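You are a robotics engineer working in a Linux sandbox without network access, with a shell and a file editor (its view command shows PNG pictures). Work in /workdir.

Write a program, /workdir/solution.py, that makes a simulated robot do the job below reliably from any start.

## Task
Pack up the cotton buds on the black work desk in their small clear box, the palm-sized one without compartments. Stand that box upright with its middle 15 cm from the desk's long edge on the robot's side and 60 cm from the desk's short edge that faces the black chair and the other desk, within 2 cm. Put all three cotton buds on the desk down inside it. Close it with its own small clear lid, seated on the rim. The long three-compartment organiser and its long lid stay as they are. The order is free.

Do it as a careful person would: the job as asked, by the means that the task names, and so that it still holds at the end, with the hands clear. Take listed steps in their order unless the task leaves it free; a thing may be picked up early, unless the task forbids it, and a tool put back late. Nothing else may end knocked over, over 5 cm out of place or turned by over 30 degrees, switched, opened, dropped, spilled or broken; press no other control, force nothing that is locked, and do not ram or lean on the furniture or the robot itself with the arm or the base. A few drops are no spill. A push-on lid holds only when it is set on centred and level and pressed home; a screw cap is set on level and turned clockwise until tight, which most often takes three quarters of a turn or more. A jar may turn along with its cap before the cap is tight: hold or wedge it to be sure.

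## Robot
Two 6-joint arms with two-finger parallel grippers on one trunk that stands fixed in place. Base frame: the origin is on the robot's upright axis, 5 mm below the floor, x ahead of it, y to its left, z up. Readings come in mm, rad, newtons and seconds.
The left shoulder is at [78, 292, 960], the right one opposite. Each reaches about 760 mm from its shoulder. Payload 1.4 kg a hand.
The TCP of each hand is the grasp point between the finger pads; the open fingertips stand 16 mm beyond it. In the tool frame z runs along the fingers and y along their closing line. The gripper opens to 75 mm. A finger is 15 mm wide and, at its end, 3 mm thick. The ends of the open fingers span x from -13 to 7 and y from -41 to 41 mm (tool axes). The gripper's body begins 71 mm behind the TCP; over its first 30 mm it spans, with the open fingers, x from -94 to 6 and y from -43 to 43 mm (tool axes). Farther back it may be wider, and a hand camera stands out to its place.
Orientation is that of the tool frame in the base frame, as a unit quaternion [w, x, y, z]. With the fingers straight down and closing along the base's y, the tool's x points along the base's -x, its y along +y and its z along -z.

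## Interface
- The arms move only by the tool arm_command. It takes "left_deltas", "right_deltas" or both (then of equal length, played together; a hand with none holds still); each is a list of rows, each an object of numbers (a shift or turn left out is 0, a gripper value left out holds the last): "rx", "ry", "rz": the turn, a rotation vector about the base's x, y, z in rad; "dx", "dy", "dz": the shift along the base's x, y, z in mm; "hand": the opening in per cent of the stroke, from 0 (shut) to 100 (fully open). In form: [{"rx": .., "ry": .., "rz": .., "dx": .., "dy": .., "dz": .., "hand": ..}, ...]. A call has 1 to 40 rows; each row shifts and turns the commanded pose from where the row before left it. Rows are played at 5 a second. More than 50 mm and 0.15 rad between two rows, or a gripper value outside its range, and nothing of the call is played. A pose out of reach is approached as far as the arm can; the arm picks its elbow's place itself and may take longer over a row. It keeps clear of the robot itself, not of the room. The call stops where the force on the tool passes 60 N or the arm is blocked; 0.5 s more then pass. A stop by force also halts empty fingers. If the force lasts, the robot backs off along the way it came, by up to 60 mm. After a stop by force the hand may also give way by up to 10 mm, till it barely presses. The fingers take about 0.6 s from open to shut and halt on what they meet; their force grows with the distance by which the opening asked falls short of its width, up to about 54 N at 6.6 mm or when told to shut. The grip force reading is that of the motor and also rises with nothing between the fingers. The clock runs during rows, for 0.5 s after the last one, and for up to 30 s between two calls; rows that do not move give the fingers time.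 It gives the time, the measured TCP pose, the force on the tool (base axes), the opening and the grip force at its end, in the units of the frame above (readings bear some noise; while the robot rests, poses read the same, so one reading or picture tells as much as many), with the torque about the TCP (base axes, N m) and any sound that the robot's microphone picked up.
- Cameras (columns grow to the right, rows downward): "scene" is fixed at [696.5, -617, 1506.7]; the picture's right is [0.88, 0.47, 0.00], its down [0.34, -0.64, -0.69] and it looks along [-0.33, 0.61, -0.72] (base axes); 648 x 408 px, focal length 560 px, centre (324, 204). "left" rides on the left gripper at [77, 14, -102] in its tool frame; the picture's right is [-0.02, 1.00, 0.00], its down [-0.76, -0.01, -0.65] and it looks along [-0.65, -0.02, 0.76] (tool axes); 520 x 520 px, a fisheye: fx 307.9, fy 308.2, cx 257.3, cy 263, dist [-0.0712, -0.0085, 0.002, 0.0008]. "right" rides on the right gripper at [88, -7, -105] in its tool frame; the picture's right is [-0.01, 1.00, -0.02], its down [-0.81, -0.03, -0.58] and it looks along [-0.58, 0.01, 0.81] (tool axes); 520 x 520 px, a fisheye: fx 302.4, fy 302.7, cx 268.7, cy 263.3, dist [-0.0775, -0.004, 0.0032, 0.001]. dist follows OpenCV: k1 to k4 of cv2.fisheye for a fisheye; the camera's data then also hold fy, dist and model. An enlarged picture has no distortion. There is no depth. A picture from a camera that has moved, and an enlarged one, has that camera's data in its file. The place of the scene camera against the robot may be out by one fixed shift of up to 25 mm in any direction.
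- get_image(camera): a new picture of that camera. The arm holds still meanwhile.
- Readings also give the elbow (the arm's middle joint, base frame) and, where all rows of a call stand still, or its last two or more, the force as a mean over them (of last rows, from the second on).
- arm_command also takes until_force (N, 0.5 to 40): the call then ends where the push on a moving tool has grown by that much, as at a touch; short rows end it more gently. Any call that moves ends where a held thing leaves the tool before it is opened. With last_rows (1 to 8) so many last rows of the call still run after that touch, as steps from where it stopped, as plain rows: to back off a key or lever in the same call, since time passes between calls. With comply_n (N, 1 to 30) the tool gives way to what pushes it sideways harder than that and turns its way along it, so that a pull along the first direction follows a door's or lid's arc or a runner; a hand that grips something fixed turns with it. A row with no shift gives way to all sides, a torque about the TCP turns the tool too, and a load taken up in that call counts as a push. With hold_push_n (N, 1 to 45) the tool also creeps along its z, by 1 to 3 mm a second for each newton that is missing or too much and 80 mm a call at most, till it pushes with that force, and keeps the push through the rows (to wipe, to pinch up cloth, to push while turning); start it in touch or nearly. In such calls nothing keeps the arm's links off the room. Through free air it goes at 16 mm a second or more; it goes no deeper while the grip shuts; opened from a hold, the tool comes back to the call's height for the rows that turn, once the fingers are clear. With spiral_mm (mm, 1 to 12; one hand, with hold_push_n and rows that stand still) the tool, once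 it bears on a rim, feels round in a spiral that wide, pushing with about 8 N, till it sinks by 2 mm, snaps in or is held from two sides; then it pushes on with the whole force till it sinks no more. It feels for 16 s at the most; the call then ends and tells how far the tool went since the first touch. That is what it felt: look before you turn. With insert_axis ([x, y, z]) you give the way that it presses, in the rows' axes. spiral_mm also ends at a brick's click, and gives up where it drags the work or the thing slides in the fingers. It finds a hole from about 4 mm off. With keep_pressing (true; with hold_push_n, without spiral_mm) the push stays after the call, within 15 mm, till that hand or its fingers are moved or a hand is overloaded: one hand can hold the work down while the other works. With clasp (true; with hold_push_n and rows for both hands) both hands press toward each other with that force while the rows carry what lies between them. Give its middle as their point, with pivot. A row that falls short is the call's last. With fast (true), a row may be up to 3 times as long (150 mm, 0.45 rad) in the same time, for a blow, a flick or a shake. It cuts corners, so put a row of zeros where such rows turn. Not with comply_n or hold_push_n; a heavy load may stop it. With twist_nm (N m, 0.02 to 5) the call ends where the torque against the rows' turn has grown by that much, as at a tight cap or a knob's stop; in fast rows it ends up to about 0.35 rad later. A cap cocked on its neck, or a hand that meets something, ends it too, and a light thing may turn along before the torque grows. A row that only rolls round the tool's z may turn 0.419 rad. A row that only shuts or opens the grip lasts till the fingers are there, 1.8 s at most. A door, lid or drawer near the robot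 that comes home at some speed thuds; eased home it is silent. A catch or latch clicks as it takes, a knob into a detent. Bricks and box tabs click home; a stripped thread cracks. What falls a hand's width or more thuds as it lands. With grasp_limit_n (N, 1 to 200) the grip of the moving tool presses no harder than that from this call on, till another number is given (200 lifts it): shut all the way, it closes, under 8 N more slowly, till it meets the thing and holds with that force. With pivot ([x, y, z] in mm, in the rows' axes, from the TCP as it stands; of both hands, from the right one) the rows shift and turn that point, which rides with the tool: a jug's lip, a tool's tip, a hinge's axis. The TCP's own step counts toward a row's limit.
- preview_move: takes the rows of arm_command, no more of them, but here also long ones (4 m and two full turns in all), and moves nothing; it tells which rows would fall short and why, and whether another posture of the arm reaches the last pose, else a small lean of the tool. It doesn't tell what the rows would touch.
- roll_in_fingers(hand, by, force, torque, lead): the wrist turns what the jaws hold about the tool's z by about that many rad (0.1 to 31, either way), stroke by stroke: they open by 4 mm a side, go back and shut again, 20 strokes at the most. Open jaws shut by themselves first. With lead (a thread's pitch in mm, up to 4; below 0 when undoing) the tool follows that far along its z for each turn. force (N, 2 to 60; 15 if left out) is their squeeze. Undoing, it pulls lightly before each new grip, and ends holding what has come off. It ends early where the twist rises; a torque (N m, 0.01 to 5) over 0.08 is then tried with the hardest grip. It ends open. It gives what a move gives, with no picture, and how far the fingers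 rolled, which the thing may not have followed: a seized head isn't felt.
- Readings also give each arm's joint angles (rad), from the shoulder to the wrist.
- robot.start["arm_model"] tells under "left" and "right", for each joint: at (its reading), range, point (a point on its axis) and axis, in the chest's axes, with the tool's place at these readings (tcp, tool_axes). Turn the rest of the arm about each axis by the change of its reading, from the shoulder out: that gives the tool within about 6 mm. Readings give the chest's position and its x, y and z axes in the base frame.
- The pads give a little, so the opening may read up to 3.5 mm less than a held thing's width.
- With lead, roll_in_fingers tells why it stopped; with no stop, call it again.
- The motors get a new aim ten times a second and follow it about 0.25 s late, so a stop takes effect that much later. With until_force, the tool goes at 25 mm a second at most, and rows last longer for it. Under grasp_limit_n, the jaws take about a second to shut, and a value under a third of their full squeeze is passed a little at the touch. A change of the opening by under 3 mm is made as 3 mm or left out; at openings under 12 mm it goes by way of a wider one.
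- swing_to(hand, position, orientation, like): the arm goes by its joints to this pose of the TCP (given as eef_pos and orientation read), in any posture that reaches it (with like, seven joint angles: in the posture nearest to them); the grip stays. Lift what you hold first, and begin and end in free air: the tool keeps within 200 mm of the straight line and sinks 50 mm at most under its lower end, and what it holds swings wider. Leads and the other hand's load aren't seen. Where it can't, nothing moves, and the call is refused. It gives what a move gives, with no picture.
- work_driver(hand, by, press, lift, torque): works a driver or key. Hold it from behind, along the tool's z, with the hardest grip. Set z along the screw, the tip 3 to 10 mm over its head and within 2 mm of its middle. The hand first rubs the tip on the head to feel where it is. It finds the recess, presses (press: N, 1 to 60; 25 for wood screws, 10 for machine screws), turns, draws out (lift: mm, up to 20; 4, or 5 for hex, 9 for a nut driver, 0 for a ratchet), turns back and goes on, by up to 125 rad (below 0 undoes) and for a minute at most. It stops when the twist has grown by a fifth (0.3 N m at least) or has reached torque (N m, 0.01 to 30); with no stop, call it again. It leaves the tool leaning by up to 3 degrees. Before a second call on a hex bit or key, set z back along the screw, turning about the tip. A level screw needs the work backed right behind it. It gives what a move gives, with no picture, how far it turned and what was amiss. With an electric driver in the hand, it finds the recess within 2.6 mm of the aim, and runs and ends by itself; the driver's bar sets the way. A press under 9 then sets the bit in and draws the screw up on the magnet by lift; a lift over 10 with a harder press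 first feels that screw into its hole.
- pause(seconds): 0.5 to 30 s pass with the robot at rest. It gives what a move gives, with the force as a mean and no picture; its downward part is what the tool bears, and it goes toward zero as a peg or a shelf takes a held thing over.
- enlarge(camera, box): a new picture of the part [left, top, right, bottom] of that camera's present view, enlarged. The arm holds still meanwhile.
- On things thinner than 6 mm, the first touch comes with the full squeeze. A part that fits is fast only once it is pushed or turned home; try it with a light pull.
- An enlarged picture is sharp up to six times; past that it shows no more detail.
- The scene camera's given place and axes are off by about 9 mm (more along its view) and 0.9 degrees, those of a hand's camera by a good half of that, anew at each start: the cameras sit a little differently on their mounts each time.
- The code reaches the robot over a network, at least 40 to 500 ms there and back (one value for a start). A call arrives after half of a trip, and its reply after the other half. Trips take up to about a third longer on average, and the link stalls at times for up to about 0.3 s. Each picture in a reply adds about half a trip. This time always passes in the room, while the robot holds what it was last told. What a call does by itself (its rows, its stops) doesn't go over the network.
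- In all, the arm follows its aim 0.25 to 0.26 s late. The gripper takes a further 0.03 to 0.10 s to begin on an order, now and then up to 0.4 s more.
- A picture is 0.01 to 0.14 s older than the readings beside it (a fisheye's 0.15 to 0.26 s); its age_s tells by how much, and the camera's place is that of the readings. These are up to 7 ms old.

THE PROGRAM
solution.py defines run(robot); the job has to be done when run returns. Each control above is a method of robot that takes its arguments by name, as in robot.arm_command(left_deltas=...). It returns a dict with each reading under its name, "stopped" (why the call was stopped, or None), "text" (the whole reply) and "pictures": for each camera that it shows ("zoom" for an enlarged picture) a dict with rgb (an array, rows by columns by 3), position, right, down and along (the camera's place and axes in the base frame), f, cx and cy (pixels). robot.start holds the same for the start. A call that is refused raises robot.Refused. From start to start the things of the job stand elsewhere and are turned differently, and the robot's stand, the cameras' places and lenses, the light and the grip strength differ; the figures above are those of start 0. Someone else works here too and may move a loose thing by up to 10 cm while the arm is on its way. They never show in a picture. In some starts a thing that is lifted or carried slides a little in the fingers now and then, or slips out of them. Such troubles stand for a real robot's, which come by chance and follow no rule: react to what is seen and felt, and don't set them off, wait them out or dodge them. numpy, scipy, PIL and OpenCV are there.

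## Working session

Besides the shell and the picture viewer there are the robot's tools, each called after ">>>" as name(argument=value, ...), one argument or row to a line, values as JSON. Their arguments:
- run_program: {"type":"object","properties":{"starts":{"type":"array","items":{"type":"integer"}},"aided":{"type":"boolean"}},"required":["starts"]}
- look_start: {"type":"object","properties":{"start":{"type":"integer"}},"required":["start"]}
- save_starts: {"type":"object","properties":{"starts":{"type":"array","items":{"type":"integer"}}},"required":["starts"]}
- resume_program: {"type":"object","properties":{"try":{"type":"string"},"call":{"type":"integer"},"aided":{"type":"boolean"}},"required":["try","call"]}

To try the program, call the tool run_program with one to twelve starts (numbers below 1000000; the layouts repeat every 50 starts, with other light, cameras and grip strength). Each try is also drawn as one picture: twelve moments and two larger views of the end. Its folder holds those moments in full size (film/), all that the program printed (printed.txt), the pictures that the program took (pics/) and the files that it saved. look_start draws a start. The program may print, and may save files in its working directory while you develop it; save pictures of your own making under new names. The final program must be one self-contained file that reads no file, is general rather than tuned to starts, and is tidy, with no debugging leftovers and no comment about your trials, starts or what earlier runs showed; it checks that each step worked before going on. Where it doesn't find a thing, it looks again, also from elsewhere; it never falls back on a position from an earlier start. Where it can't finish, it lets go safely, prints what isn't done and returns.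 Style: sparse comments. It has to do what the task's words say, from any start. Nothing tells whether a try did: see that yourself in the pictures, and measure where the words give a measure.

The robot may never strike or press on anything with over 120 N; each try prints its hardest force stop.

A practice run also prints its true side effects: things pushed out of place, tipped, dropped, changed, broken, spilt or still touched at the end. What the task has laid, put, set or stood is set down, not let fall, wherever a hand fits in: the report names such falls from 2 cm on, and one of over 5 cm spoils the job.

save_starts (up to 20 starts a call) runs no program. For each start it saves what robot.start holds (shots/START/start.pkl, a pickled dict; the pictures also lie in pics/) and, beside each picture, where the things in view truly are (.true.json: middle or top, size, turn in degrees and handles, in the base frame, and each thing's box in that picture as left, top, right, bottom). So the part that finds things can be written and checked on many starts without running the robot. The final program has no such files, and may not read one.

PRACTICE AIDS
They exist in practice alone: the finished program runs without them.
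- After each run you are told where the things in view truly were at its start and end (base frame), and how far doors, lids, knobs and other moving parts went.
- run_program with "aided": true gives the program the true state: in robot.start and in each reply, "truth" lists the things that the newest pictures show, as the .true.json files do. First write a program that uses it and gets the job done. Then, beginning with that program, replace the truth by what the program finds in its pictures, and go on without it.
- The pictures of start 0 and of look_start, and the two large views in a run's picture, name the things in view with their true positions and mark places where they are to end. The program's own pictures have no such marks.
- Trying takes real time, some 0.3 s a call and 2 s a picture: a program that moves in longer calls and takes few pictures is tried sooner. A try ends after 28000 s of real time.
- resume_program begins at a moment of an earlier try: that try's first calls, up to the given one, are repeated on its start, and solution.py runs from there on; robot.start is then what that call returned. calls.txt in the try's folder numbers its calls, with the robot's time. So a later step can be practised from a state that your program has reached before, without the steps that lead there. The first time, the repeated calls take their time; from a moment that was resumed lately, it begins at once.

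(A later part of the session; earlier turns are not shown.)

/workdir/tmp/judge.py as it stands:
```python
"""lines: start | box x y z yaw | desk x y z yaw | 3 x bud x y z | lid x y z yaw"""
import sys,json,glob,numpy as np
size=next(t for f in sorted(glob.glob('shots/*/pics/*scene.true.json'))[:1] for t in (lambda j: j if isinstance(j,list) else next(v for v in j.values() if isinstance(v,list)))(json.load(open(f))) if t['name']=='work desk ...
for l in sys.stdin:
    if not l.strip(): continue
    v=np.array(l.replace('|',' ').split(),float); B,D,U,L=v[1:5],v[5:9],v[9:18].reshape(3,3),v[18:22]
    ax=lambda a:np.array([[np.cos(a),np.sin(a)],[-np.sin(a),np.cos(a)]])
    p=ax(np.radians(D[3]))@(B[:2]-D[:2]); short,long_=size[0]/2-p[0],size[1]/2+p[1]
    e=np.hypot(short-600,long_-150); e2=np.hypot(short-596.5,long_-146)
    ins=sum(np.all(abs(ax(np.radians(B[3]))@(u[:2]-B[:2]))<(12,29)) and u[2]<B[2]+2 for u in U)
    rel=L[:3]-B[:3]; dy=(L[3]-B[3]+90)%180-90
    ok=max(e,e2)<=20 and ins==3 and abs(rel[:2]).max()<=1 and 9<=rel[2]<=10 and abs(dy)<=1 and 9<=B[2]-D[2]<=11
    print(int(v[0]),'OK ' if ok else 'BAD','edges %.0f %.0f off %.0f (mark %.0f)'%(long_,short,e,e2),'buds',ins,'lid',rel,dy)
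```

>>> run_program(
  starts=[536,537,538,539,540,541,542,543,544,545,546,547],
)

```text
start 536: the program ran to its end; ended at 642 s after 252 calls; force stops 0; side effects: none; picture: runs/126_start536/film.png
truly, at the start (base frame, mm): cotton bud box middle [368.0, -95.0, 766.0], turned -8.0 degrees; work desk top [662.0, 47.0, 756.0], turned -94.0 degrees; cotton bud middle [485.0, 156.0, 758.0], turned -126.0 degrees; cotton bud middle [333.0, 41.0, 758.0], turned 9.0 degrees; cotton bud middle [545.0, 306.0, 758.0], turned -27.0 degrees; cotton bud box lid middle [470.0, -206.0, 761.0], turned -101.0 degrees
truly, at the end (base frame, mm): cotton bud box middle [451.0, 52.0, 766.0], turned -9.0 degrees; work desk top [662.0, 47.0, 756.0], turned -94.0 degrees; cotton bud middle [444.0, 30.0, 762.0], turned 170.0 degrees; cotton bud middle [447.0, 57.0, 762.0], turned -10.0 degrees; cotton bud middle [446.0, 48.0, 762.0], turned -8.0 degrees; cotton bud box lid middle [451.0, 52.0, 776.0], turned 171.0 degrees; sixty second key middle [657.0, 503.0, 846.0], slid to -0.0 (shut 0.0, open 2.0); thirty second key middle [664.0, 587.0, 846.0], slid to -0.0 (shut 0.0, open 2.0); practice tile middle [646.0, 360.0, 761.0], turned -28.0 degrees
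truly, parts that move: sixty second key slides from 0 (shut) to 2 (open) mm: -0 at the start, -0 to -0 on the way, -0 at the end; thirty second key slides from 0 (shut) to 2 (open) mm: -0 at the start, -0 to -0 on the way, -0 at the end

start 537: the program ran to its end; ended at 635 s after 231 calls; force stops 0; side effects: none; picture: runs/126_start537/film.png
truly, at the start (base frame, mm): cotton bud box middle [451.0, -53.0, 763.0], turned -7.0 degrees; work desk top [678.0, 66.0, 753.0], turned -93.0 degrees; cotton bud middle [468.0, 234.0, 755.0], turned -46.0 degrees; cotton bud middle [443.0, -160.0, 755.0], turned 86.0 degrees; cotton bud middle [539.0, 335.0, 755.0], turned 11.0 degrees; cotton bud box lid middle [629.0, -64.0, 758.0], turned -18.0 degrees
truly, at the end (base frame, mm): cotton bud box middle [466.0, 63.0, 763.0], turned -6.0 degrees; work desk top [678.0, 66.0, 753.0], turned -93.0 degrees; cotton bud middle [459.0, 40.0, 759.0], turned -5.0 degrees; cotton bud middle [465.0, 82.0, 759.0], turned -9.0 degrees; cotton bud middle [462.0, 61.0, 759.0], turned -6.0 degrees; cotton bud box lid middle [466.0, 63.0, 773.0], turned -6.0 degrees; sixty second key middle [660.0, 522.0, 843.0], slid to -0.0 (shut 0.0, open 2.0); thirty second key middle [664.0, 606.0, 843.0], slid to -0.0 (shut 0.0, open 2.0)
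truly, parts that move: sixty second key slides from 0 (shut) to 2 (open) mm: -0 at the start, -0 to -0 on the way, -0 at the end; thirty second key slides from 0 (shut) to 2 (open) mm: -0 at the start, -0 to -0 on the way, -0 at the end

start 538: the program ran to its end; ended at 963 s after 346 calls; force stops 0; side effects: none; picture: runs/126_start538/film.png
truly, at the start (base frame, mm): cotton bud box middle [397.0, -157.0, 767.0], turned 5.0 degrees; work desk top [660.0, 123.0, 757.0], turned -84.0 degrees; cotton bud middle [435.0, 282.0, 759.0], turned 27.0 degrees; cotton bud middle [473.0, -11.0, 759.0], turned -68.0 degrees; cotton bud middle [552.0, 251.0, 759.0], turned -91.0 degrees; cotton bud box lid middle [598.0, -61.0, 762.0], turned 165.0 degrees; practice tile middle [555.0, 425.0, 762.0], turned -2.0 degrees
truly, at the end (base frame, mm): cotton bud box middle [450.0, 90.0, 767.0], turned -48.0 degrees; work desk top [660.0, 123.0, 757.0], turned -84.0 degrees; cotton bud middle [435.0, 71.0, 763.0], turned -47.0 degrees; cotton bud middle [458.0, 91.0, 763.0], turned 133.0 degrees; cotton bud middle [448.0, 82.0, 763.0], turned -45.0 degrees; cotton bud box lid middle [450.0, 90.0, 777.0], turned 132.0 degrees; sixty second key middle [572.0, 571.0, 847.0], slid to -0.0 (shut 0.0, open 2.0); practice tile middle [555.0, 425.0, 762.0], turned -2.0 degrees; thirty second key middle [563.0, 655.0, 847.0], slid to -0.0 (shut 0.0, open 2.0); nail lamp middle [601.0, 616.0, 802.0], turned -84.0 degrees
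truly, parts that move: sixty second key slides from 0 (shut) to 2 (open) mm: -0 at the start, -0 to -0 on the way, -0 at the end; thirty second key slides from 0 (shut) to 2 (open) mm: -0 at the start, -0 to -0 on the way, -0 at the end

start 539: the program ran to its end; ended at 691 s after 272 calls; force stops 0; side effects: none; picture: runs/126_start539/film.png
truly, at the start (base frame, mm): cotton bud box middle [404.0, -245.0, 757.0], turned 6.0 degrees; work desk top [705.0, 62.0, 747.0], turned -89.0 degrees; cotton bud middle [494.0, 201.0, 749.0], turned -171.0 degrees; cotton bud middle [406.0, -43.0, 749.0], turned 101.0 degrees; cotton bud middle [595.0, 244.0, 749.0], turned 104.0 degrees; cotton bud box lid middle [602.0, -139.0, 752.0], turned 163.0 degrees
truly, at the end (base frame, mm): cotton bud box middle [502.0, 46.0, 757.0], turned -7.0 degrees; work desk top [705.0, 62.0, 747.0], turned -89.0 degrees; cotton bud middle [494.0, 22.0, 753.0], turned 173.0 degrees; cotton bud middle [501.0, 66.0, 753.0], turned -6.0 degrees; cotton bud middle [497.0, 41.0, 753.0], turned 174.0 degrees; cotton bud box lid middle [502.0, 47.0, 767.0], turned 173.0 degrees; sixty second key middle [658.0, 515.0, 837.0], slid to -0.0 (shut 0.0, open 2.0); practice tile middle [616.0, 403.0, 752.0], turned -10.0 degrees; thirty second key middle [657.0, 599.0, 837.0], slid to -0.0 (shut 0.0, open 2.0)
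truly, parts that move: sixty second key slides from 0 (shut) to 2 (open) mm: -0 at the start, -0 to -0 on the way, -0 at the end; thirty second key slides from 0 (shut) to 2 (open) mm: -0 at the start, -0 to -0 on the way, -0 at the end

start 540: the program ran to its end; ended at 889 s after 312 calls; force stops 0; side effects: none; picture: runs/126_start540/film.png
truly, at the start (base frame, mm): cotton bud box middle [391.0, -207.0, 768.0], turned 6.0 degrees; work desk top [691.0, 69.0, 758.0], turned -86.0 degrees; cotton bud middle [418.0, 220.0, 760.0], turned -11.0 degrees; cotton bud middle [433.0, -34.0, 760.0], turned 28.0 degrees; cotton bud middle [558.0, 74.0, 760.0], turned -55.0 degrees; cotton bud box lid middle [645.0, -30.0, 762.0], turned -30.0 degrees; practice tile middle [560.0, 387.0, 763.0], turned 27.0 degrees
truly, at the end (base frame, mm): cotton bud box middle [483.0, 45.0, 768.0], turned 4.0 degrees; work desk top [691.0, 69.0, 758.0], turned -86.0 degrees; cotton bud middle [479.0, 37.0, 764.0], turned 6.0 degrees; cotton bud middle [480.0, 57.0, 764.0], turned 3.0 degrees; cotton bud middle [479.0, 48.0, 764.0], turned 4.0 degrees; cotton bud box lid middle [484.0, 45.0, 777.0], turned 4.0 degrees; practice tile middle [560.0, 387.0, 763.0], turned 27.0 degrees; sixty second key middle [623.0, 520.0, 848.0], slid to -0.0 (shut 0.0, open 2.0); thirty second key middle [618.0, 604.0, 848.0], slid to -0.0 (shut 0.0, open 2.0); nail lamp middle [654.0, 564.0, 803.0], turned -86.0 degrees
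truly, parts that move: sixty second key slides from 0 (shut) to 2 (open) mm: -0 at the start, -0 to -0 on the way, -0 at the end; thirty second key slides from 0 (shut) to 2 (open) mm: -0 at the start, -0 to -0 on the way, -0 at the end

start 541: the program ran to its end; ended at 780 s after 318 calls; force stops 0; side effects: none; picture: runs/126_start541/film.png
truly, at the start (base frame, mm): cotton bud box middle [416.0, -211.0, 762.0], turned 6.0 degrees; work desk top [738.0, 46.0, 752.0], turned -89.0 degrees; cotton bud middle [579.0, 167.0, 754.0], turned 84.0 degrees; cotton bud middle [503.0, -110.0, 754.0], turned -63.0 degrees; cotton bud middle [741.0, 126.0, 754.0], turned -118.0 degrees; cotton bud box lid middle [632.0, 1.0, 756.0], turned -121.0 degrees
truly, at the end (base frame, mm): cotton bud box middle [533.0, 24.0, 762.0], turned 4.0 degrees; work desk top [738.0, 46.0, 752.0], turned -89.0 degrees; cotton bud middle [529.0, 20.0, 758.0], turned -178.0 degrees; cotton bud middle [529.0, 41.0, 758.0], turned 2.0 degrees; cotton bud middle [529.0, 27.0, 758.0], turned 4.0 degrees; cotton bud box lid middle [533.0, 24.0, 771.0], turned 4.0 degrees; sixty second key middle [687.0, 499.0, 842.0], slid to -0.0 (shut 0.0, open 2.0)
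truly, parts that move: sixty second key slides from 0 (shut) to 2 (open) mm: -0 at the start, -0 to -0 on the way, -0 at the end; thirty second key slides from 0 (shut) to 2 (open) mm: -0 at the start, -0 to -0 on the way, -0 at the end

start 542: the program ran to its end; ended at 741 s after 275 calls; force stops 0; side effects: none; picture: runs/126_start542/film.png
truly, at the start (base frame, mm): cotton bud box middle [425.0, -257.0, 763.0], turned -3.0 degrees; work desk top [736.0, 30.0, 753.0], turned -91.0 degrees; cotton bud middle [553.0, 216.0, 755.0], turned -42.0 degrees; cotton bud middle [412.0, -52.0, 755.0], turned 125.0 degrees; cotton bud middle [646.0, 118.0, 755.0], turned -170.0 degrees; cotton bud box lid middle [654.0, -6.0, 758.0], turned 2.0 degrees
truly, at the end (base frame, mm): cotton bud box middle [529.0, 28.0, 763.0], turned -18.0 degrees; work desk top [736.0, 30.0, 753.0], turned -91.0 degrees; cotton bud middle [518.0, 9.0, 759.0], turned -14.0 degrees; cotton bud middle [530.0, 42.0, 759.0], turned 165.0 degrees; cotton bud middle [523.0, 19.0, 759.0], turned 165.0 degrees; cotton bud box lid middle [530.0, 28.0, 773.0], turned -18.0 degrees; sixty second key middle [706.0, 486.0, 843.0], slid to -0.0 (shut 0.0, open 2.0)
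truly, parts that move: sixty second key slides from 0 (shut) to 2 (open) mm: -0 at the start, -0 to -0 on the way, -0 at the end; thirty second key slides from 0 (shut) to 2 (open) mm: -0 at the start, -0 to -0 on the way, -0 at the end

start 543: the program ran to its end; ended at 549 s after 237 calls; force stops 0; side effects: none; picture: runs/126_start543/film.png
truly, at the start (base frame, mm): cotton bud box middle [366.0, -83.0, 769.0], turned 4.0 degrees; work desk top [644.0, 117.0, 759.0], turned -85.0 degrees; cotton bud middle [346.0, 139.0, 761.0], turned 6.0 degrees; cotton bud middle [469.0, -18.0, 761.0], turned 153.0 degrees; cotton bud middle [484.0, 318.0, 761.0], turned -109.0 degrees; cotton bud box lid middle [577.0, 101.0, 764.0], turned 21.0 degrees
truly, at the end (base frame, mm): cotton bud box middle [439.0, 89.0, 769.0], turned 2.0 degrees; work desk top [644.0, 117.0, 759.0], turned -85.0 degrees; cotton bud middle [435.0, 83.0, 765.0], turned 3.0 degrees; cotton bud middle [434.0, 105.0, 765.0], turned -178.0 degrees; cotton bud middle [437.0, 92.0, 765.0], turned -177.0 degrees; cotton bud box lid middle [440.0, 89.0, 779.0], turned 2.0 degrees; sixty second key middle [568.0, 567.0, 849.0], slid to -0.0 (shut 0.0, open 2.0); practice tile middle [544.0, 453.0, 764.0], turned 9.0 degrees; thirty second key middle [561.0, 650.0, 849.0], slid to -0.0 (shut 0.0, open 2.0); nail lamp middle [598.0, 611.0, 804.0], turned -85.0 degrees
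truly, parts that move: sixty second key slides from 0 (shut) to 2 (open) mm: -0 at the start, -0 to -0 on the way, -0 at the end; thirty second key slides from 0 (shut) to 2 (open) mm: -0 at the start, -0 to -0 on the way, -0 at the end

start 544: the program ran to its end; ended at 755 s after 270 calls; force stops 0; side effects: none; picture: runs/126_start544/film.png
truly, at the start (base frame, mm): cotton bud box middle [457.0, -119.0, 757.0], turned -2.0 degrees; work desk top [736.0, 67.0, 747.0], turned -87.0 degrees; cotton bud middle [432.0, 278.0, 749.0], turned 159.0 degrees; cotton bud middle [424.0, 70.0, 749.0], turned -32.0 degrees; cotton bud middle [494.0, 167.0, 749.0], turned 105.0 degrees; cotton bud box lid middle [649.0, -106.0, 751.0], turned -58.0 degrees
truly, at the end (base frame, mm): cotton bud box middle [530.0, 49.0, 757.0], turned 0.0 degrees; work desk top [736.0, 67.0, 747.0], turned -87.0 degrees; cotton bud middle [526.0, 49.0, 753.0], turned 179.0 degrees; cotton bud middle [527.0, 26.0, 753.0], turned 0.0 degrees; cotton bud middle [527.0, 40.0, 753.0], turned 179.0 degrees; cotton bud box lid middle [530.0, 49.0, 766.0], turned 0.0 degrees; practice tile middle [607.0, 401.0, 752.0], turned -5.0 degrees; sixty second key middle [673.0, 519.0, 837.0], slid to -0.0 (shut 0.0, open 2.0)
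truly, parts that move: sixty second key slides from 0 (shut) to 2 (open) mm: -0 at the start, -0 to -0 on the way, -0 at the end; thirty second key slides from 0 (shut) to 2 (open) mm: -0 at the start, -0 to -0 on the way, -0 at the end

start 545: the program ran to its end; ended at 867 s after 295 calls; force stops 0; side effects: none; picture: runs/126_start545/film.png
truly, at the start (base frame, mm): cotton bud box middle [378.0, -129.0, 764.0], turned 5.0 degrees; work desk top [643.0, 82.0, 754.0], turned -90.0 degrees; cotton bud middle [329.0, 297.0, 756.0], turned -88.0 degrees; cotton bud middle [372.0, -44.0, 756.0], turned 58.0 degrees; cotton bud middle [531.0, 242.0, 756.0], turned -45.0 degrees; cotton bud box lid middle [574.0, -26.0, 759.0], turned -178.0 degrees; practice tile middle [593.0, 370.0, 759.0], turned -5.0 degrees; sixty second key middle [603.0, 536.0, 844.0], slid to -0.0 (shut 0.0, open 2.0)
truly, at the end (base frame, mm): cotton bud box middle [428.0, 75.0, 764.0], turned -3.0 degrees; work desk top [643.0, 82.0, 754.0], turned -90.0 degrees; cotton bud middle [423.0, 62.0, 760.0], turned -3.0 degrees; cotton bud middle [425.0, 86.0, 760.0], turned -3.0 degrees; cotton bud middle [424.0, 74.0, 760.0], turned -1.0 degrees; cotton bud box lid middle [428.0, 75.0, 774.0], turned 177.0 degrees; sixty second key middle [603.0, 536.0, 844.0], slid to -0.0 (shut 0.0, open 2.0); thirty second key middle [602.0, 620.0, 844.0], slid to -0.0 (shut 0.0, open 2.0); practice tile middle [593.0, 370.0, 759.0], turned -5.0 degrees; nail lamp middle [636.0, 578.0, 799.0], turned -90.0 degrees
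truly, parts that move: sixty second key slides from 0 (shut) to 2 (open) mm: -0 at the start, -0 to -0 on the way, -0 at the end; thirty second key slides from 0 (shut) to 2 (open) mm: -0 at the start, -0 to -0 on the way, -0 at the end

start 546: the program ran to its end; ended at 799 s after 315 calls; force stops 0; side effects: none; picture: runs/126_start546/film.png
truly, at the start (base frame, mm): cotton bud box middle [440.0, -277.0, 755.0], turned -2.0 degrees; work desk top [701.0, -10.0, 745.0], turned -95.0 degrees; cotton bud middle [455.0, 227.0, 747.0], turned 74.0 degrees; cotton bud middle [398.0, 27.0, 747.0], turned -31.0 degrees; cotton bud middle [711.0, 152.0, 747.0], turned -24.0 degrees; cotton bud box lid middle [470.0, -125.0, 749.0], turned -68.0 degrees; practice tile middle [638.0, 319.0, 750.0], turned 19.0 degrees
truly, at the end (base frame, mm): cotton bud box middle [495.0, -1.0, 755.0], turned -7.0 degrees; work desk top [701.0, -10.0, 745.0], turned -95.0 degrees; cotton bud middle [488.0, -21.0, 751.0], turned -6.0 degrees; cotton bud middle [491.0, 4.0, 751.0], turned -9.0 degrees; cotton bud middle [490.0, -11.0, 751.0], turned -9.0 degrees; cotton bud box lid middle [495.0, -1.0, 764.0], turned 173.0 degrees; practice tile middle [638.0, 319.0, 750.0], turned 19.0 degrees; sixty second key middle [704.0, 446.0, 835.0], slid to -0.0 (shut 0.0, open 2.0)
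truly, parts that move: sixty second key slides from 0 (shut) to 2 (open) mm: -0 at the start, -0 to -0 on the way, -0 at the end; thirty second key slides from 0 (shut) to 2 (open) mm: -0 at the start, -0 to -0 on the way, -0 at the end

start 547: the program ran to its end; ended at 659 s after 266 calls; force stops 0; side effects: none; picture: runs/126_start547/film.png
truly, at the start (base frame, mm): cotton bud box middle [383.0, -296.0, 752.0], turned 3.0 degrees; work desk top [676.0, 31.0, 742.0], turned -92.0 degrees; cotton bud middle [494.0, 159.0, 744.0], turned 130.0 degrees; cotton bud middle [383.0, -74.0, 744.0], turned 81.0 degrees; cotton bud middle [686.0, 134.0, 744.0], turned 50.0 degrees; cotton bud box lid middle [535.0, -239.0, 746.0], turned -18.0 degrees; nail sticker sheet middle [672.0, -334.0, 742.0], its own corners [[648.0, -379.0, 742.0], [709.0, -370.0, 742.0], [697.0, -289.0, 742.0], [635.0, -298.0, 742.0]], 100% lying open
truly, at the end (base frame, mm): cotton bud box middle [465.0, 26.0, 752.0], turned -5.0 degrees; work desk top [676.0, 31.0, 742.0], turned -92.0 degrees; cotton bud middle [460.0, 11.0, 748.0], turned 175.0 degrees; cotton bud middle [461.0, 35.0, 748.0], turned -4.0 degrees; cotton bud middle [463.0, 26.0, 748.0], turned -6.0 degrees; cotton bud box lid middle [465.0, 26.0, 761.0], turned -5.0 degrees; sixty second key middle [652.0, 486.0, 832.0], slid to -0.0 (shut 0.0, open 2.0); thirty second key middle [654.0, 570.0, 832.0], slid to -0.0 (shut 0.0, open 2.0); practice tile middle [613.0, 342.0, 747.0], turned -55.0 degrees
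truly, parts that move: sixty second key slides from 0 (shut) to 2 (open) mm: -0 at the start, -0 to -0 on the way, -0 at the end; thirty second key slides from 0 (shut) to 2 (open) mm: -0 at the start, -0 to -0 on the way, -0 at the end
```

```bash
cd /workdir; python3 tmp/judge.py <<'EOF'
536 451 52 766 -9 | 662 47 756 -94 | 444 30 762 447 57 762 446 48 762 | 451 52 776 171
537 466 63 763 -6 | 678 66 753 -93 | 459 40 759 465 82 759 462 61 759 | 466 63 773 -6
538 450 90 767 -48 | 660 123 757 -84 | 435 71 763 458 91 763 448 82 763 | 450 90 777 132
539 502 46 757 -7 | 705 62 747 -89 | 494 22 753 501 66 753 497 41 753 | 502 47 767 173
540 483 45 768 4 | 691 69 758 -86 | 479 37 764 480 57 764 479 48 764 | 484 45 777 4
541 533 24 762 4 | 738 46 752 -89 | 529 20 758 529 41 758 529 27 758 | 533 24 771 4
542 529 28 763 -18 | 736 30 753 -91 | 518 9 759 530 42 759 523 19 759 | 530 28 773 -18
543 439 89 769 2 | 644 117 759 -85 | 435 83 765 434 105 765 437 92 765 | 440 89 779 2
544 530 49 757 0 | 736 67 747 -87 | 526 49 753 527 26 753 527 40 753 | 530 49 766 0
545 428 75 764 -3 | 643 82 754 -90 | 423 62 760 425 86 760 424 74 760 | 428 75 774 177
546 495 -1 755 -7 | 701 -10 745 -95 | 488 -21 751 491 4 751 490 -11 751 | 495 -1 764 173
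547 465 26 752 -5 | 676 31 742 -92 | 460 11 748 461 35 748 463 26 748 | 465 26 761 -5
EOF
```

```text
536 OK  edges 145 597 off 6 (mark 1) buds 3 lid [ 0.  0. 10.] 0.0
537 OK  edges 144 592 off 9 (mark 4) buds 3 lid [ 0.  0. 10.] 0.0
538 OK  edges 144 596 off 8 (mark 2) buds 3 lid [ 0.  0. 10.] 0.0
539 OK  edges 153 594 off 7 (mark 7) buds 3 lid [ 0.  1. 10.] 0.0
540 OK  edges 147 597 off 4 (mark 1) buds 3 lid [1. 0. 9.] 0.0
541 OK  edges 151 588 off 12 (mark 10) buds 3 lid [0. 0. 9.] 0.0
542 OK  edges 149 601 off 1 (mark 5) buds 3 lid [ 1.  0. 10.] 0.0
543 OK  edges 149 596 off 4 (mark 3) buds 3 lid [ 1.  0. 10.] 0.0
544 OK  edges 149 599 off 1 (mark 4) buds 3 lid [0. 0. 9.] 0.0
545 OK  edges 141 600 off 9 (mark 6) buds 3 lid [ 0.  0. 10.] 0.0
546 OK  edges 150 598 off 2 (mark 4) buds 3 lid [0. 0. 9.] 0.0
547 OK  edges 145 594 off 8 (mark 2) buds 3 lid [0. 0. 9.] 0.0
```

View /workdir/runs/126_start538/film.png

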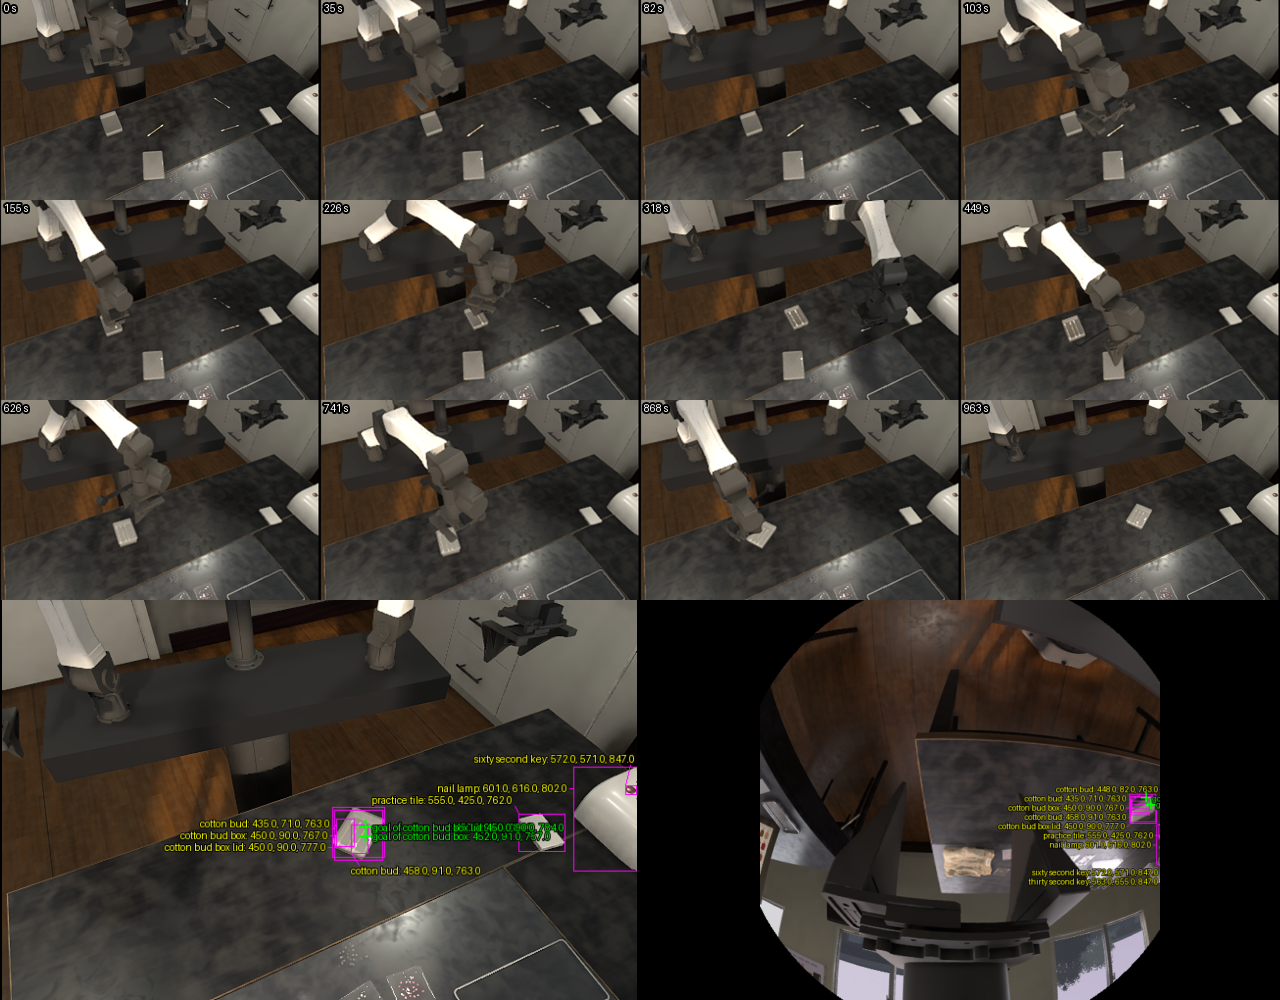

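>>> run_program(
  starts=[548,549,623,624,626,631,633,637,650,651,663,672],
)

```text
start 548: the program ran to its end; ended at 610 s after 241 calls; force stops 0; side effects: none; picture: runs/127_start548/film.png
truly, at the start (base frame, mm): cotton bud box middle [429.0, -247.0, 763.0], turned -8.0 degrees; work desk top [684.0, 41.0, 754.0], turned -94.0 degrees; cotton bud middle [487.0, 139.0, 756.0], turned -154.0 degrees; cotton bud middle [356.0, 12.0, 756.0], turned -96.0 degrees; cotton bud middle [607.0, 296.0, 756.0], turned 76.0 degrees; cotton bud box lid middle [648.0, -29.0, 758.0], turned 1.0 degrees
truly, at the end (base frame, mm): cotton bud box middle [475.0, 43.0, 763.0], turned -9.0 degrees; work desk top [684.0, 41.0, 754.0], turned -94.0 degrees; cotton bud middle [467.0, 21.0, 760.0], turned 171.0 degrees; cotton bud middle [473.0, 52.0, 760.0], turned 171.0 degrees; cotton bud middle [472.0, 40.0, 760.0], turned 171.0 degrees; cotton bud box lid middle [475.0, 43.0, 773.0], turned -9.0 degrees; sixty second key middle [675.0, 497.0, 843.0], slid to -0.0 (shut 0.0, open 2.0); thirty second key middle [680.0, 581.0, 843.0], slid to -0.0 (shut 0.0, open 2.0)
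truly, parts that move: sixty second key slides from 0 (shut) to 2 (open) mm: -0 at the start, -0 to -0 on the way, -0 at the end; thirty second key slides from 0 (shut) to 2 (open) mm: -0 at the start, -0 to -0 on the way, -0 at the end

start 549: the program ran to its end; ended at 687 s after 277 calls; force stops 0; side effects: none; picture: runs/127_start549/film.png
truly, at the start (base frame, mm): cotton bud box middle [421.0, -113.0, 769.0], turned -9.0 degrees; work desk top [709.0, 59.0, 759.0], turned -94.0 degrees; cotton bud middle [551.0, 185.0, 761.0], turned -96.0 degrees; cotton bud middle [386.0, 59.0, 761.0], turned 150.0 degrees; cotton bud middle [681.0, 197.0, 761.0], turned 131.0 degrees; cotton bud box lid middle [585.0, -110.0, 764.0], turned -59.0 degrees
truly, at the end (base frame, mm): cotton bud box middle [503.0, 61.0, 769.0], turned -10.0 degrees; work desk top [709.0, 59.0, 759.0], turned -94.0 degrees; cotton bud middle [499.0, 43.0, 765.0], turned -9.0 degrees; cotton bud middle [500.0, 68.0, 765.0], turned 170.0 degrees; cotton bud middle [499.0, 57.0, 765.0], turned 171.0 degrees; cotton bud box lid middle [504.0, 62.0, 779.0], turned -10.0 degrees; practice tile middle [660.0, 387.0, 764.0], turned -41.0 degrees; sixty second key middle [700.0, 515.0, 849.0], slid to -0.0 (shut 0.0, open 2.0)
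truly, parts that move: sixty second key slides from 0 (shut) to 2 (open) mm: -0 at the start, -0 to -0 on the way, -0 at the end; thirty second key slides from 0 (shut) to 2 (open) mm: -0 at the start, -0 to -0 on the way, -0 at the end

start 623: the program ran to its end; ended at 746 s after 278 calls; force stops 0; side effects: none; picture: runs/127_start623/film.png
truly, at the start (base frame, mm): cotton bud box middle [506.0, -164.0, 757.0], turned 9.0 degrees; work desk top [710.0, 135.0, 747.0], turned -85.0 degrees; cotton bud middle [494.0, 344.0, 749.0], turned -92.0 degrees; cotton bud middle [487.0, -61.0, 749.0], turned -89.0 degrees; cotton bud middle [591.0, 332.0, 749.0], turned 36.0 degrees; cotton bud box lid middle [640.0, -64.0, 752.0], turned 15.0 degrees
truly, at the end (base frame, mm): cotton bud box middle [504.0, 112.0, 757.0], turned 11.0 degrees; work desk top [710.0, 135.0, 747.0], turned -85.0 degrees; cotton bud middle [505.0, 93.0, 753.0], turned -169.0 degrees; cotton bud middle [500.0, 116.0, 753.0], turned -172.0 degrees; cotton bud middle [502.0, 104.0, 753.0], turned 9.0 degrees; cotton bud box lid middle [505.0, 112.0, 767.0], turned 11.0 degrees; practice tile middle [574.0, 462.0, 752.0], turned -52.0 degrees; sixty second key middle [632.0, 584.0, 837.0], slid to -0.0 (shut 0.0, open 2.0); thirty second key middle [625.0, 668.0, 837.0], slid to -0.0 (shut 0.0, open 2.0)
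truly, parts that move: sixty second key slides from 0 (shut) to 2 (open) mm: -0 at the start, -0 to -0 on the way, -0 at the end; thirty second key slides from 0 (shut) to 2 (open) mm: -0 at the start, -0 to -0 on the way, -0 at the end

start 624: the program ran to its end; ended at 741 s after 294 calls; force stops 0; side effects: none; picture: runs/127_start624/film.png
truly, at the start (base frame, mm): cotton bud box middle [410.0, -224.0, 755.0], turned -6.0 degrees; work desk top [713.0, 41.0, 745.0], turned -93.0 degrees; cotton bud middle [435.0, 33.0, 747.0], turned 104.0 degrees; cotton bud middle [408.0, -44.0, 747.0], turned -43.0 degrees; cotton bud middle [656.0, 44.0, 747.0], turned 113.0 degrees; cotton bud box lid middle [581.0, -101.0, 749.0], turned 51.0 degrees; nail sticker sheet middle [703.0, -324.0, 745.0], its own corners [[678.0, -369.0, 745.0], [740.0, -360.0, 745.0], [728.0, -279.0, 745.0], [667.0, -287.0, 745.0]], 100% lying open
truly, at the end (base frame, mm): cotton bud box middle [510.0, 50.0, 755.0], turned -4.0 degrees; work desk top [713.0, 41.0, 745.0], turned -93.0 degrees; cotton bud middle [504.0, 26.0, 751.0], turned 177.0 degrees; cotton bud middle [506.0, 57.0, 751.0], turned -4.0 degrees; cotton bud middle [506.0, 44.0, 751.0], turned 176.0 degrees; cotton bud box lid middle [510.0, 49.0, 764.0], turned -4.0 degrees; practice tile middle [638.0, 381.0, 750.0], turned 3.0 degrees; sixty second key middle [696.0, 497.0, 835.0], slid to -0.0 (shut 0.0, open 2.0)
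truly, parts that move: sixty second key slides from 0 (shut) to 2 (open) mm: -0 at the start, -0 to -0 on the way, -0 at the end; thirty second key slides from 0 (shut) to 2 (open) mm: -0 at the start, -0 to -0 on the way, -0 at the end

start 626: the program ran to its end; ended at 869 s after 301 calls; force stops 0; side effects: none; picture: runs/127_start626/film.png
truly, at the start (base frame, mm): cotton bud box middle [455.0, -115.0, 756.0], turned 7.0 degrees; work desk top [733.0, 137.0, 746.0], turned -87.0 degrees; cotton bud middle [412.0, 125.0, 748.0], turned -49.0 degrees; cotton bud middle [424.0, 27.0, 748.0], turned 70.0 degrees; cotton bud middle [651.0, 297.0, 748.0], turned -64.0 degrees; cotton bud box lid middle [626.0, 28.0, 750.0], turned -115.0 degrees
truly, at the end (base frame, mm): cotton bud box middle [523.0, 120.0, 756.0], turned 8.0 degrees; work desk top [733.0, 137.0, 746.0], turned -87.0 degrees; cotton bud middle [517.0, 138.0, 752.0], turned 7.0 degrees; cotton bud middle [519.0, 121.0, 752.0], turned -171.0 degrees; cotton bud middle [521.0, 108.0, 752.0], turned 10.0 degrees; cotton bud box lid middle [523.0, 120.0, 765.0], turned 8.0 degrees; sixty second key middle [671.0, 589.0, 836.0], slid to -0.0 (shut 0.0, open 2.0)
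truly, parts that move: sixty second key slides from 0 (shut) to 2 (open) mm: -0 at the start, -0 to -0 on the way, -0 at the end; thirty second key slides from 0 (shut) to 2 (open) mm: -0 at the start, -0 to -0 on the way, -0 at the end

start 631: the program ran to its end; ended at 633 s after 227 calls; force stops 0; side effects: none; picture: runs/127_start631/film.png
truly, at the start (base frame, mm): cotton bud box middle [407.0, -239.0, 753.0], turned -3.0 degrees; work desk top [644.0, 76.0, 743.0], turned -92.0 degrees; cotton bud middle [354.0, 288.0, 745.0], turned -70.0 degrees; cotton bud middle [359.0, -135.0, 745.0], turned 155.0 degrees; cotton bud middle [502.0, 241.0, 745.0], turned 89.0 degrees; cotton bud box lid middle [533.0, -89.0, 747.0], turned -5.0 degrees; beige cloth middle [679.0, -434.0, 749.0], its own corners [[768.0, -355.0, 751.0], [760.0, -369.0, 754.0], [758.0, -394.0, 758.0], [764.0, -355.0, 747.0]], 26% lying open
truly, at the end (base frame, mm): cotton bud box middle [437.0, 87.0, 753.0], turned -9.0 degrees; work desk top [644.0, 76.0, 743.0], turned -92.0 degrees; cotton bud middle [431.0, 63.0, 749.0], turned -9.0 degrees; cotton bud middle [433.0, 89.0, 749.0], turned 172.0 degrees; cotton bud middle [432.0, 80.0, 749.0], turned 171.0 degrees; cotton bud box lid middle [437.0, 87.0, 762.0], turned -9.0 degrees; sixty second key middle [618.0, 531.0, 833.0], slid to -0.0 (shut 0.0, open 2.0); practice tile middle [587.0, 407.0, 748.0], turned -65.0 degrees; nail lamp middle [654.0, 572.0, 787.0], turned -92.0 degrees
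truly, parts that move: sixty second key slides from 0 (shut) to 2 (open) mm: -0 at the start, -0 to -0 on the way, -0 at the end; thirty second key slides from 0 (shut) to 2 (open) mm: -0 at the start, -0 to -0 on the way, -0 at the end

start 633: the program ran to its end; ended at 581 s after 242 calls; force stops 0; side effects: none; picture: runs/127_start633/film.png
truly, at the start (base frame, mm): cotton bud box middle [411.0, -165.0, 769.0], turned -9.0 degrees; work desk top [652.0, 44.0, 759.0], turned -95.0 degrees; cotton bud middle [353.0, 225.0, 761.0], turned -31.0 degrees; cotton bud middle [313.0, -27.0, 761.0], turned 25.0 degrees; cotton bud middle [514.0, 251.0, 761.0], turned 142.0 degrees; cotton bud box lid middle [568.0, -176.0, 764.0], turned 148.0 degrees; practice tile middle [641.0, 335.0, 764.0], turned 30.0 degrees
truly, at the end (base frame, mm): cotton bud box middle [445.0, 51.0, 769.0], turned -10.0 degrees; work desk top [652.0, 44.0, 759.0], turned -95.0 degrees; cotton bud middle [438.0, 28.0, 765.0], turned -10.0 degrees; cotton bud middle [442.0, 63.0, 765.0], turned -7.0 degrees; cotton bud middle [440.0, 48.0, 765.0], turned 170.0 degrees; cotton bud box lid middle [445.0, 52.0, 779.0], turned 170.0 degrees; sixty second key middle [653.0, 500.0, 849.0], slid to -0.0 (shut 0.0, open 2.0); thirty second key middle [661.0, 584.0, 849.0], slid to -0.0 (shut 0.0, open 2.0); nail sticker sheet middle [628.0, -320.0, 760.0], its own corners [[602.0, -364.0, 759.0], [663.0, -358.0, 759.0], [655.0, -276.0, 759.0], [593.0, -282.0, 759.0]], 100% lying open; practice tile middle [641.0, 335.0, 764.0], turned 30.0 degrees; beige cloth middle [657.0, -467.0, 765.0], its own corners [[750.0, -394.0, 767.0], [742.0, -407.0, 770.0],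 [739.0, -432.0, 774.0], [747.0, -393.0, 764.0]], 26% lying open
truly, parts that move: sixty second key slides from 0 (shut) to 2 (open) mm: -0 at the start, -0 to -0 on the way, -0 at the end; thirty second key slides from 0 (shut) to 2 (open) mm: -0 at the start, -0 to -0 on the way, -0 at the end

start 637: the program ran to its end; ended at 672 s after 239 calls; force stops 1, the hardest at 79 N; side effects: none; picture: runs/127_start637/film.png
truly, at the start (base frame, mm): cotton bud box middle [451.0, -53.0, 763.0], turned -7.0 degrees; work desk top [678.0, 66.0, 753.0], turned -93.0 degrees; cotton bud middle [468.0, 234.0, 755.0], turned -46.0 degrees; cotton bud middle [443.0, -160.0, 755.0], turned 86.0 degrees; cotton bud middle [539.0, 335.0, 755.0], turned 11.0 degrees; cotton bud box lid middle [629.0, -64.0, 758.0], turned -18.0 degrees
truly, at the end (base frame, mm): cotton bud box middle [467.0, 56.0, 763.0], turned -1.0 degrees; work desk top [678.0, 66.0, 753.0], turned -93.0 degrees; cotton bud middle [463.0, 43.0, 759.0], turned -1.0 degrees; cotton bud middle [463.0, 66.0, 759.0], turned -1.0 degrees; cotton bud middle [463.0, 55.0, 759.0], turned -1.0 degrees; cotton bud box lid middle [468.0, 56.0, 773.0], turned -1.0 degrees
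truly, parts that move: sixty second key slides from 0 (shut) to 2 (open) mm: -0 at the start, -0 to -0 on the way, -0 at the end; thirty second key slides from 0 (shut) to 2 (open) mm: -0 at the start, -0 to -0 on the way, -0 at the end

start 650: the program ran to its end; ended at 745 s after 289 calls; force stops 1, the hardest at 60 N; side effects: none; picture: runs/127_start650/film.png
truly, at the start (base frame, mm): cotton bud box middle [475.0, -127.0, 765.0], turned 4.0 degrees; work desk top [731.0, 139.0, 755.0], turned -87.0 degrees; cotton bud middle [407.0, 264.0, 757.0], turned -177.0 degrees; cotton bud middle [415.0, -27.0, 757.0], turned -77.0 degrees; cotton bud middle [514.0, 349.0, 757.0], turned 104.0 degrees; cotton bud box lid middle [588.0, -124.0, 760.0], turned -56.0 degrees
truly, at the end (base frame, mm): cotton bud box middle [524.0, 120.0, 765.0], turned -3.0 degrees; work desk top [731.0, 139.0, 755.0], turned -87.0 degrees; cotton bud middle [518.0, 96.0, 761.0], turned 177.0 degrees; cotton bud middle [520.0, 125.0, 761.0], turned 178.0 degrees; cotton bud middle [519.0, 112.0, 761.0], turned 176.0 degrees; cotton bud box lid middle [524.0, 120.0, 775.0], turned -3.0 degrees; practice tile middle [598.0, 454.0, 760.0], turned 40.0 degrees; sixty second key middle [669.0, 591.0, 845.0], slid to -0.0 (shut 0.0, open 2.0)
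truly, parts that move: sixty second key slides from 0 (shut) to 2 (open) mm: -0 at the start, -0 to -0 on the way, -0 at the end; thirty second key slides from 0 (shut) to 2 (open) mm: -0 at the start, -0 to -0 on the way, -0 at the end

start 651: the program ran to its end; ended at 680 s after 250 calls; force stops 0; side effects: none; picture: runs/127_start651/film.png
truly, at the start (base frame, mm): cotton bud box middle [401.0, -124.0, 768.0], turned -3.0 degrees; work desk top [652.0, 47.0, 758.0], turned -91.0 degrees; cotton bud middle [428.0, 196.0, 760.0], turned -139.0 degrees; cotton bud middle [357.0, -3.0, 760.0], turned 64.0 degrees; cotton bud middle [586.0, 70.0, 760.0], turned 91.0 degrees; cotton bud box lid middle [582.0, -150.0, 763.0], turned 29.0 degrees; practice tile middle [559.0, 397.0, 763.0], turned -18.0 degrees; nail sticker sheet middle [658.0, -317.0, 759.0], its own corners [[635.0, -363.0, 758.0], [696.0, -352.0, 758.0], [681.0, -271.0, 758.0], [620.0, -283.0, 758.0]], 100% lying open
truly, at the end (base frame, mm): cotton bud box middle [445.0, 33.0, 768.0], turned -4.0 degrees; work desk top [652.0, 47.0, 758.0], turned -91.0 degrees; cotton bud middle [440.0, 16.0, 764.0], turned 176.0 degrees; cotton bud middle [442.0, 37.0, 764.0], turned -4.0 degrees; cotton bud middle [441.0, 24.0, 764.0], turned 177.0 degrees; cotton bud box lid middle [446.0, 33.0, 778.0], turned -4.0 degrees; practice tile middle [559.0, 397.0, 763.0], turned -18.0 degrees; sixty second key middle [616.0, 502.0, 848.0], slid to -0.0 (shut 0.0, open 2.0); thirty second key middle [617.0, 586.0, 848.0], slid to -0.0 (shut 0.0, open 2.0); nail lamp middle [651.0, 544.0, 803.0], turned -91.0 degrees
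truly, parts that move: sixty second key slides from 0 (shut) to 2 (open) mm: -0 at the start, -0 to -0 on the way, -0 at the end; thirty second key slides from 0 (shut) to 2 (open) mm: -0 at the start, -0 to -0 on the way, -0 at the end

start 663: the program ran to its end; ended at 487 s after 201 calls; force stops 0; side effects: none; picture: runs/127_start663/film.png
truly, at the start (base frame, mm): cotton bud box middle [376.0, -102.0, 759.0], turned 0.0 degrees; work desk top [660.0, 67.0, 749.0], turned -91.0 degrees; cotton bud middle [460.0, 134.0, 751.0], turned -8.0 degrees; cotton bud middle [363.0, 76.0, 751.0], turned -82.0 degrees; cotton bud middle [529.0, 320.0, 751.0], turned -154.0 degrees; cotton bud box lid middle [521.0, -116.0, 753.0], turned -32.0 degrees; practice tile middle [566.0, 402.0, 754.0], turned -25.0 degrees; nail sticker sheet middle [663.0, -298.0, 749.0], its own corners [[640.0, -344.0, 749.0], [701.0, -333.0, 749.0], [687.0, -252.0, 749.0], [626.0, -263.0, 749.0]], 100% lying open
truly, at the end (base frame, mm): cotton bud box middle [450.0, 64.0, 759.0], turned -5.0 degrees; work desk top [660.0, 67.0, 749.0], turned -91.0 degrees; cotton bud middle [446.0, 48.0, 755.0], turned -5.0 degrees; cotton bud middle [448.0, 85.0, 755.0], turned -5.0 degrees; cotton bud middle [446.0, 62.0, 755.0], turned 175.0 degrees; cotton bud box lid middle [451.0, 64.0, 768.0], turned -5.0 degrees; practice tile middle [566.0, 402.0, 754.0], turned -25.0 degrees; sixty second key middle [626.0, 522.0, 839.0], slid to -0.0 (shut 0.0, open 2.0); nail lamp middle [661.0, 563.0, 794.0], turned -91.0 degrees
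truly, parts that move: sixty second key slides from 0 (shut) to 2 (open) mm: -0 at the start, -0 to -0 on the way, -0 at the end; thirty second key slides from 0 (shut) to 2 (open) mm: -0 at the start, -0 to -0 on the way, -0 at the end

start 672: the program ran to its end; ended at 984 s after 334 calls; force stops 0; side effects: none; picture: runs/127_start672/film.png
truly, at the start (base frame, mm): cotton bud box middle [439.0, -20.0, 762.0], turned -4.0 degrees; work desk top [720.0, 57.0, 752.0], turned -90.0 degrees; cotton bud middle [573.0, 230.0, 754.0], turned 45.0 degrees; cotton bud middle [509.0, -61.0, 754.0], turned 90.0 degrees; cotton bud middle [465.0, 264.0, 754.0], turned 101.0 degrees; cotton bud box lid middle [596.0, -145.0, 757.0], turned 66.0 degrees; practice tile middle [643.0, 389.0, 757.0], turned 17.0 degrees
truly, at the end (base frame, mm): cotton bud box middle [508.0, 55.0, 762.0], turned -53.0 degrees; work desk top [720.0, 57.0, 752.0], turned -90.0 degrees; cotton bud middle [505.0, 47.0, 758.0], turned -51.0 degrees; cotton bud middle [494.0, 39.0, 758.0], turned -50.0 degrees; cotton bud middle [518.0, 57.0, 758.0], turned 130.0 degrees; cotton bud box lid middle [508.0, 55.0, 772.0], turned -54.0 degrees; sixty second key middle [682.0, 512.0, 842.0], slid to -0.0 (shut 0.0, open 2.0); practice tile middle [643.0, 389.0, 757.0], turned 17.0 degrees; thirty second key middle [682.0, 596.0, 842.0], slid to -0.0 (shut 0.0, open 2.0)
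truly, parts that move: sixty second key slides from 0 (shut) to 2 (open) mm: -0 at the start, -0 to -0 on the way, -0 at the end; thirty second key slides from 0 (shut) to 2 (open) mm: -0 at the start, -0 to -0 on the way, -0 at the end
```

```bash
cd /workdir; python3 tmp/judge.py <<'EOF'
548 475 43 763 -9 | 684 41 754 -94 | 467 21 760 473 52 760 472 40 760 | 475 43 773 -9
549 503 61 769 -10 | 709 59 759 -94 | 499 43 765 500 68 765 499 57 765 | 504 62 779 -10
623 504 112 757 11 | 710 135 747 -85 | 505 93 753 500 116 753 502 104 753 | 505 112 767 11
624 510 50 755 -4 | 713 41 745 -93 | 504 26 751 506 57 751 506 44 751 | 510 49 764 -4
626 523 120 756 8 | 733 137 746 -87 | 517 138 752 519 121 752 521 108 752 | 523 120 765 8
631 437 87 753 -9 | 644 76 743 -92 | 431 63 749 433 89 749 432 80 749 | 437 87 762 -9
633 445 51 769 -10 | 652 44 759 -95 | 438 28 765 442 63 765 440 48 765 | 445 52 779 170
637 467 56 763 -1 | 678 66 753 -93 | 463 43 759 463 66 759 463 55 759 | 468 56 773 -1
650 524 120 765 -3 | 731 139 755 -87 | 518 96 761 520 125 761 519 112 761 | 524 120 775 -3
651 445 33 768 -4 | 652 47 758 -91 | 440 16 764 442 37 764 441 24 764 | 446 33 778 -4
663 450 64 759 -5 | 660 67 749 -91 | 446 48 755 448 85 755 446 62 755 | 451 64 768 -5
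672 508 55 762 -53 | 720 57 752 -90 | 505 47 758 494 39 758 518 57 758 | 508 55 772 -54
EOF
ls runs/127_start637; awk 'NF>4' runs/127_start637/calls.txt runs/127_start650/calls.txt | head; cat runs/127_start637/printed.txt | head -5
```

```text
548 OK  edges 147 594 off 7 (mark 3) buds 3 lid [ 0.  0. 10.] 0.0
549 OK  edges 150 594 off 6 (mark 5) buds 3 lid [ 1.  1. 10.] 0.0
623 OK  edges 149 602 off 2 (mark 6) buds 3 lid [ 1.  0. 10.] 0.0
624 OK  edges 153 605 off 6 (mark 11) buds 3 lid [ 0. -1.  9.] 0.0
626 OK  edges 145 601 off 5 (mark 4) buds 3 lid [0. 0. 9.] 0.0
631 OK  edges 149 610 off 10 (mark 14) buds 3 lid [0. 0. 9.] 0.0
633 OK  edges 149 595 off 5 (mark 3) buds 3 lid [ 0.  1. 10.] 0.0
637 OK  edges 146 585 off 15 (mark 11) buds 3 lid [ 1.  0. 10.] 0.0
650 OK  edges 148 598 off 2 (mark 3) buds 3 lid [ 0.  0. 10.] 0.0
651 OK  edges 149 589 off 11 (mark 8) buds 3 lid [ 1.  0. 10.] 0.0
663 OK  edges 146 600 off 4 (mark 3) buds 3 lid [1. 0. 9.] 0.0
672 OK  edges 144 604 off 8 (mark 8) buds 3 lid [ 0.  0. 10.] -1.0
calls.txt
film
film.png
pics
printed.txt
solution.py
```

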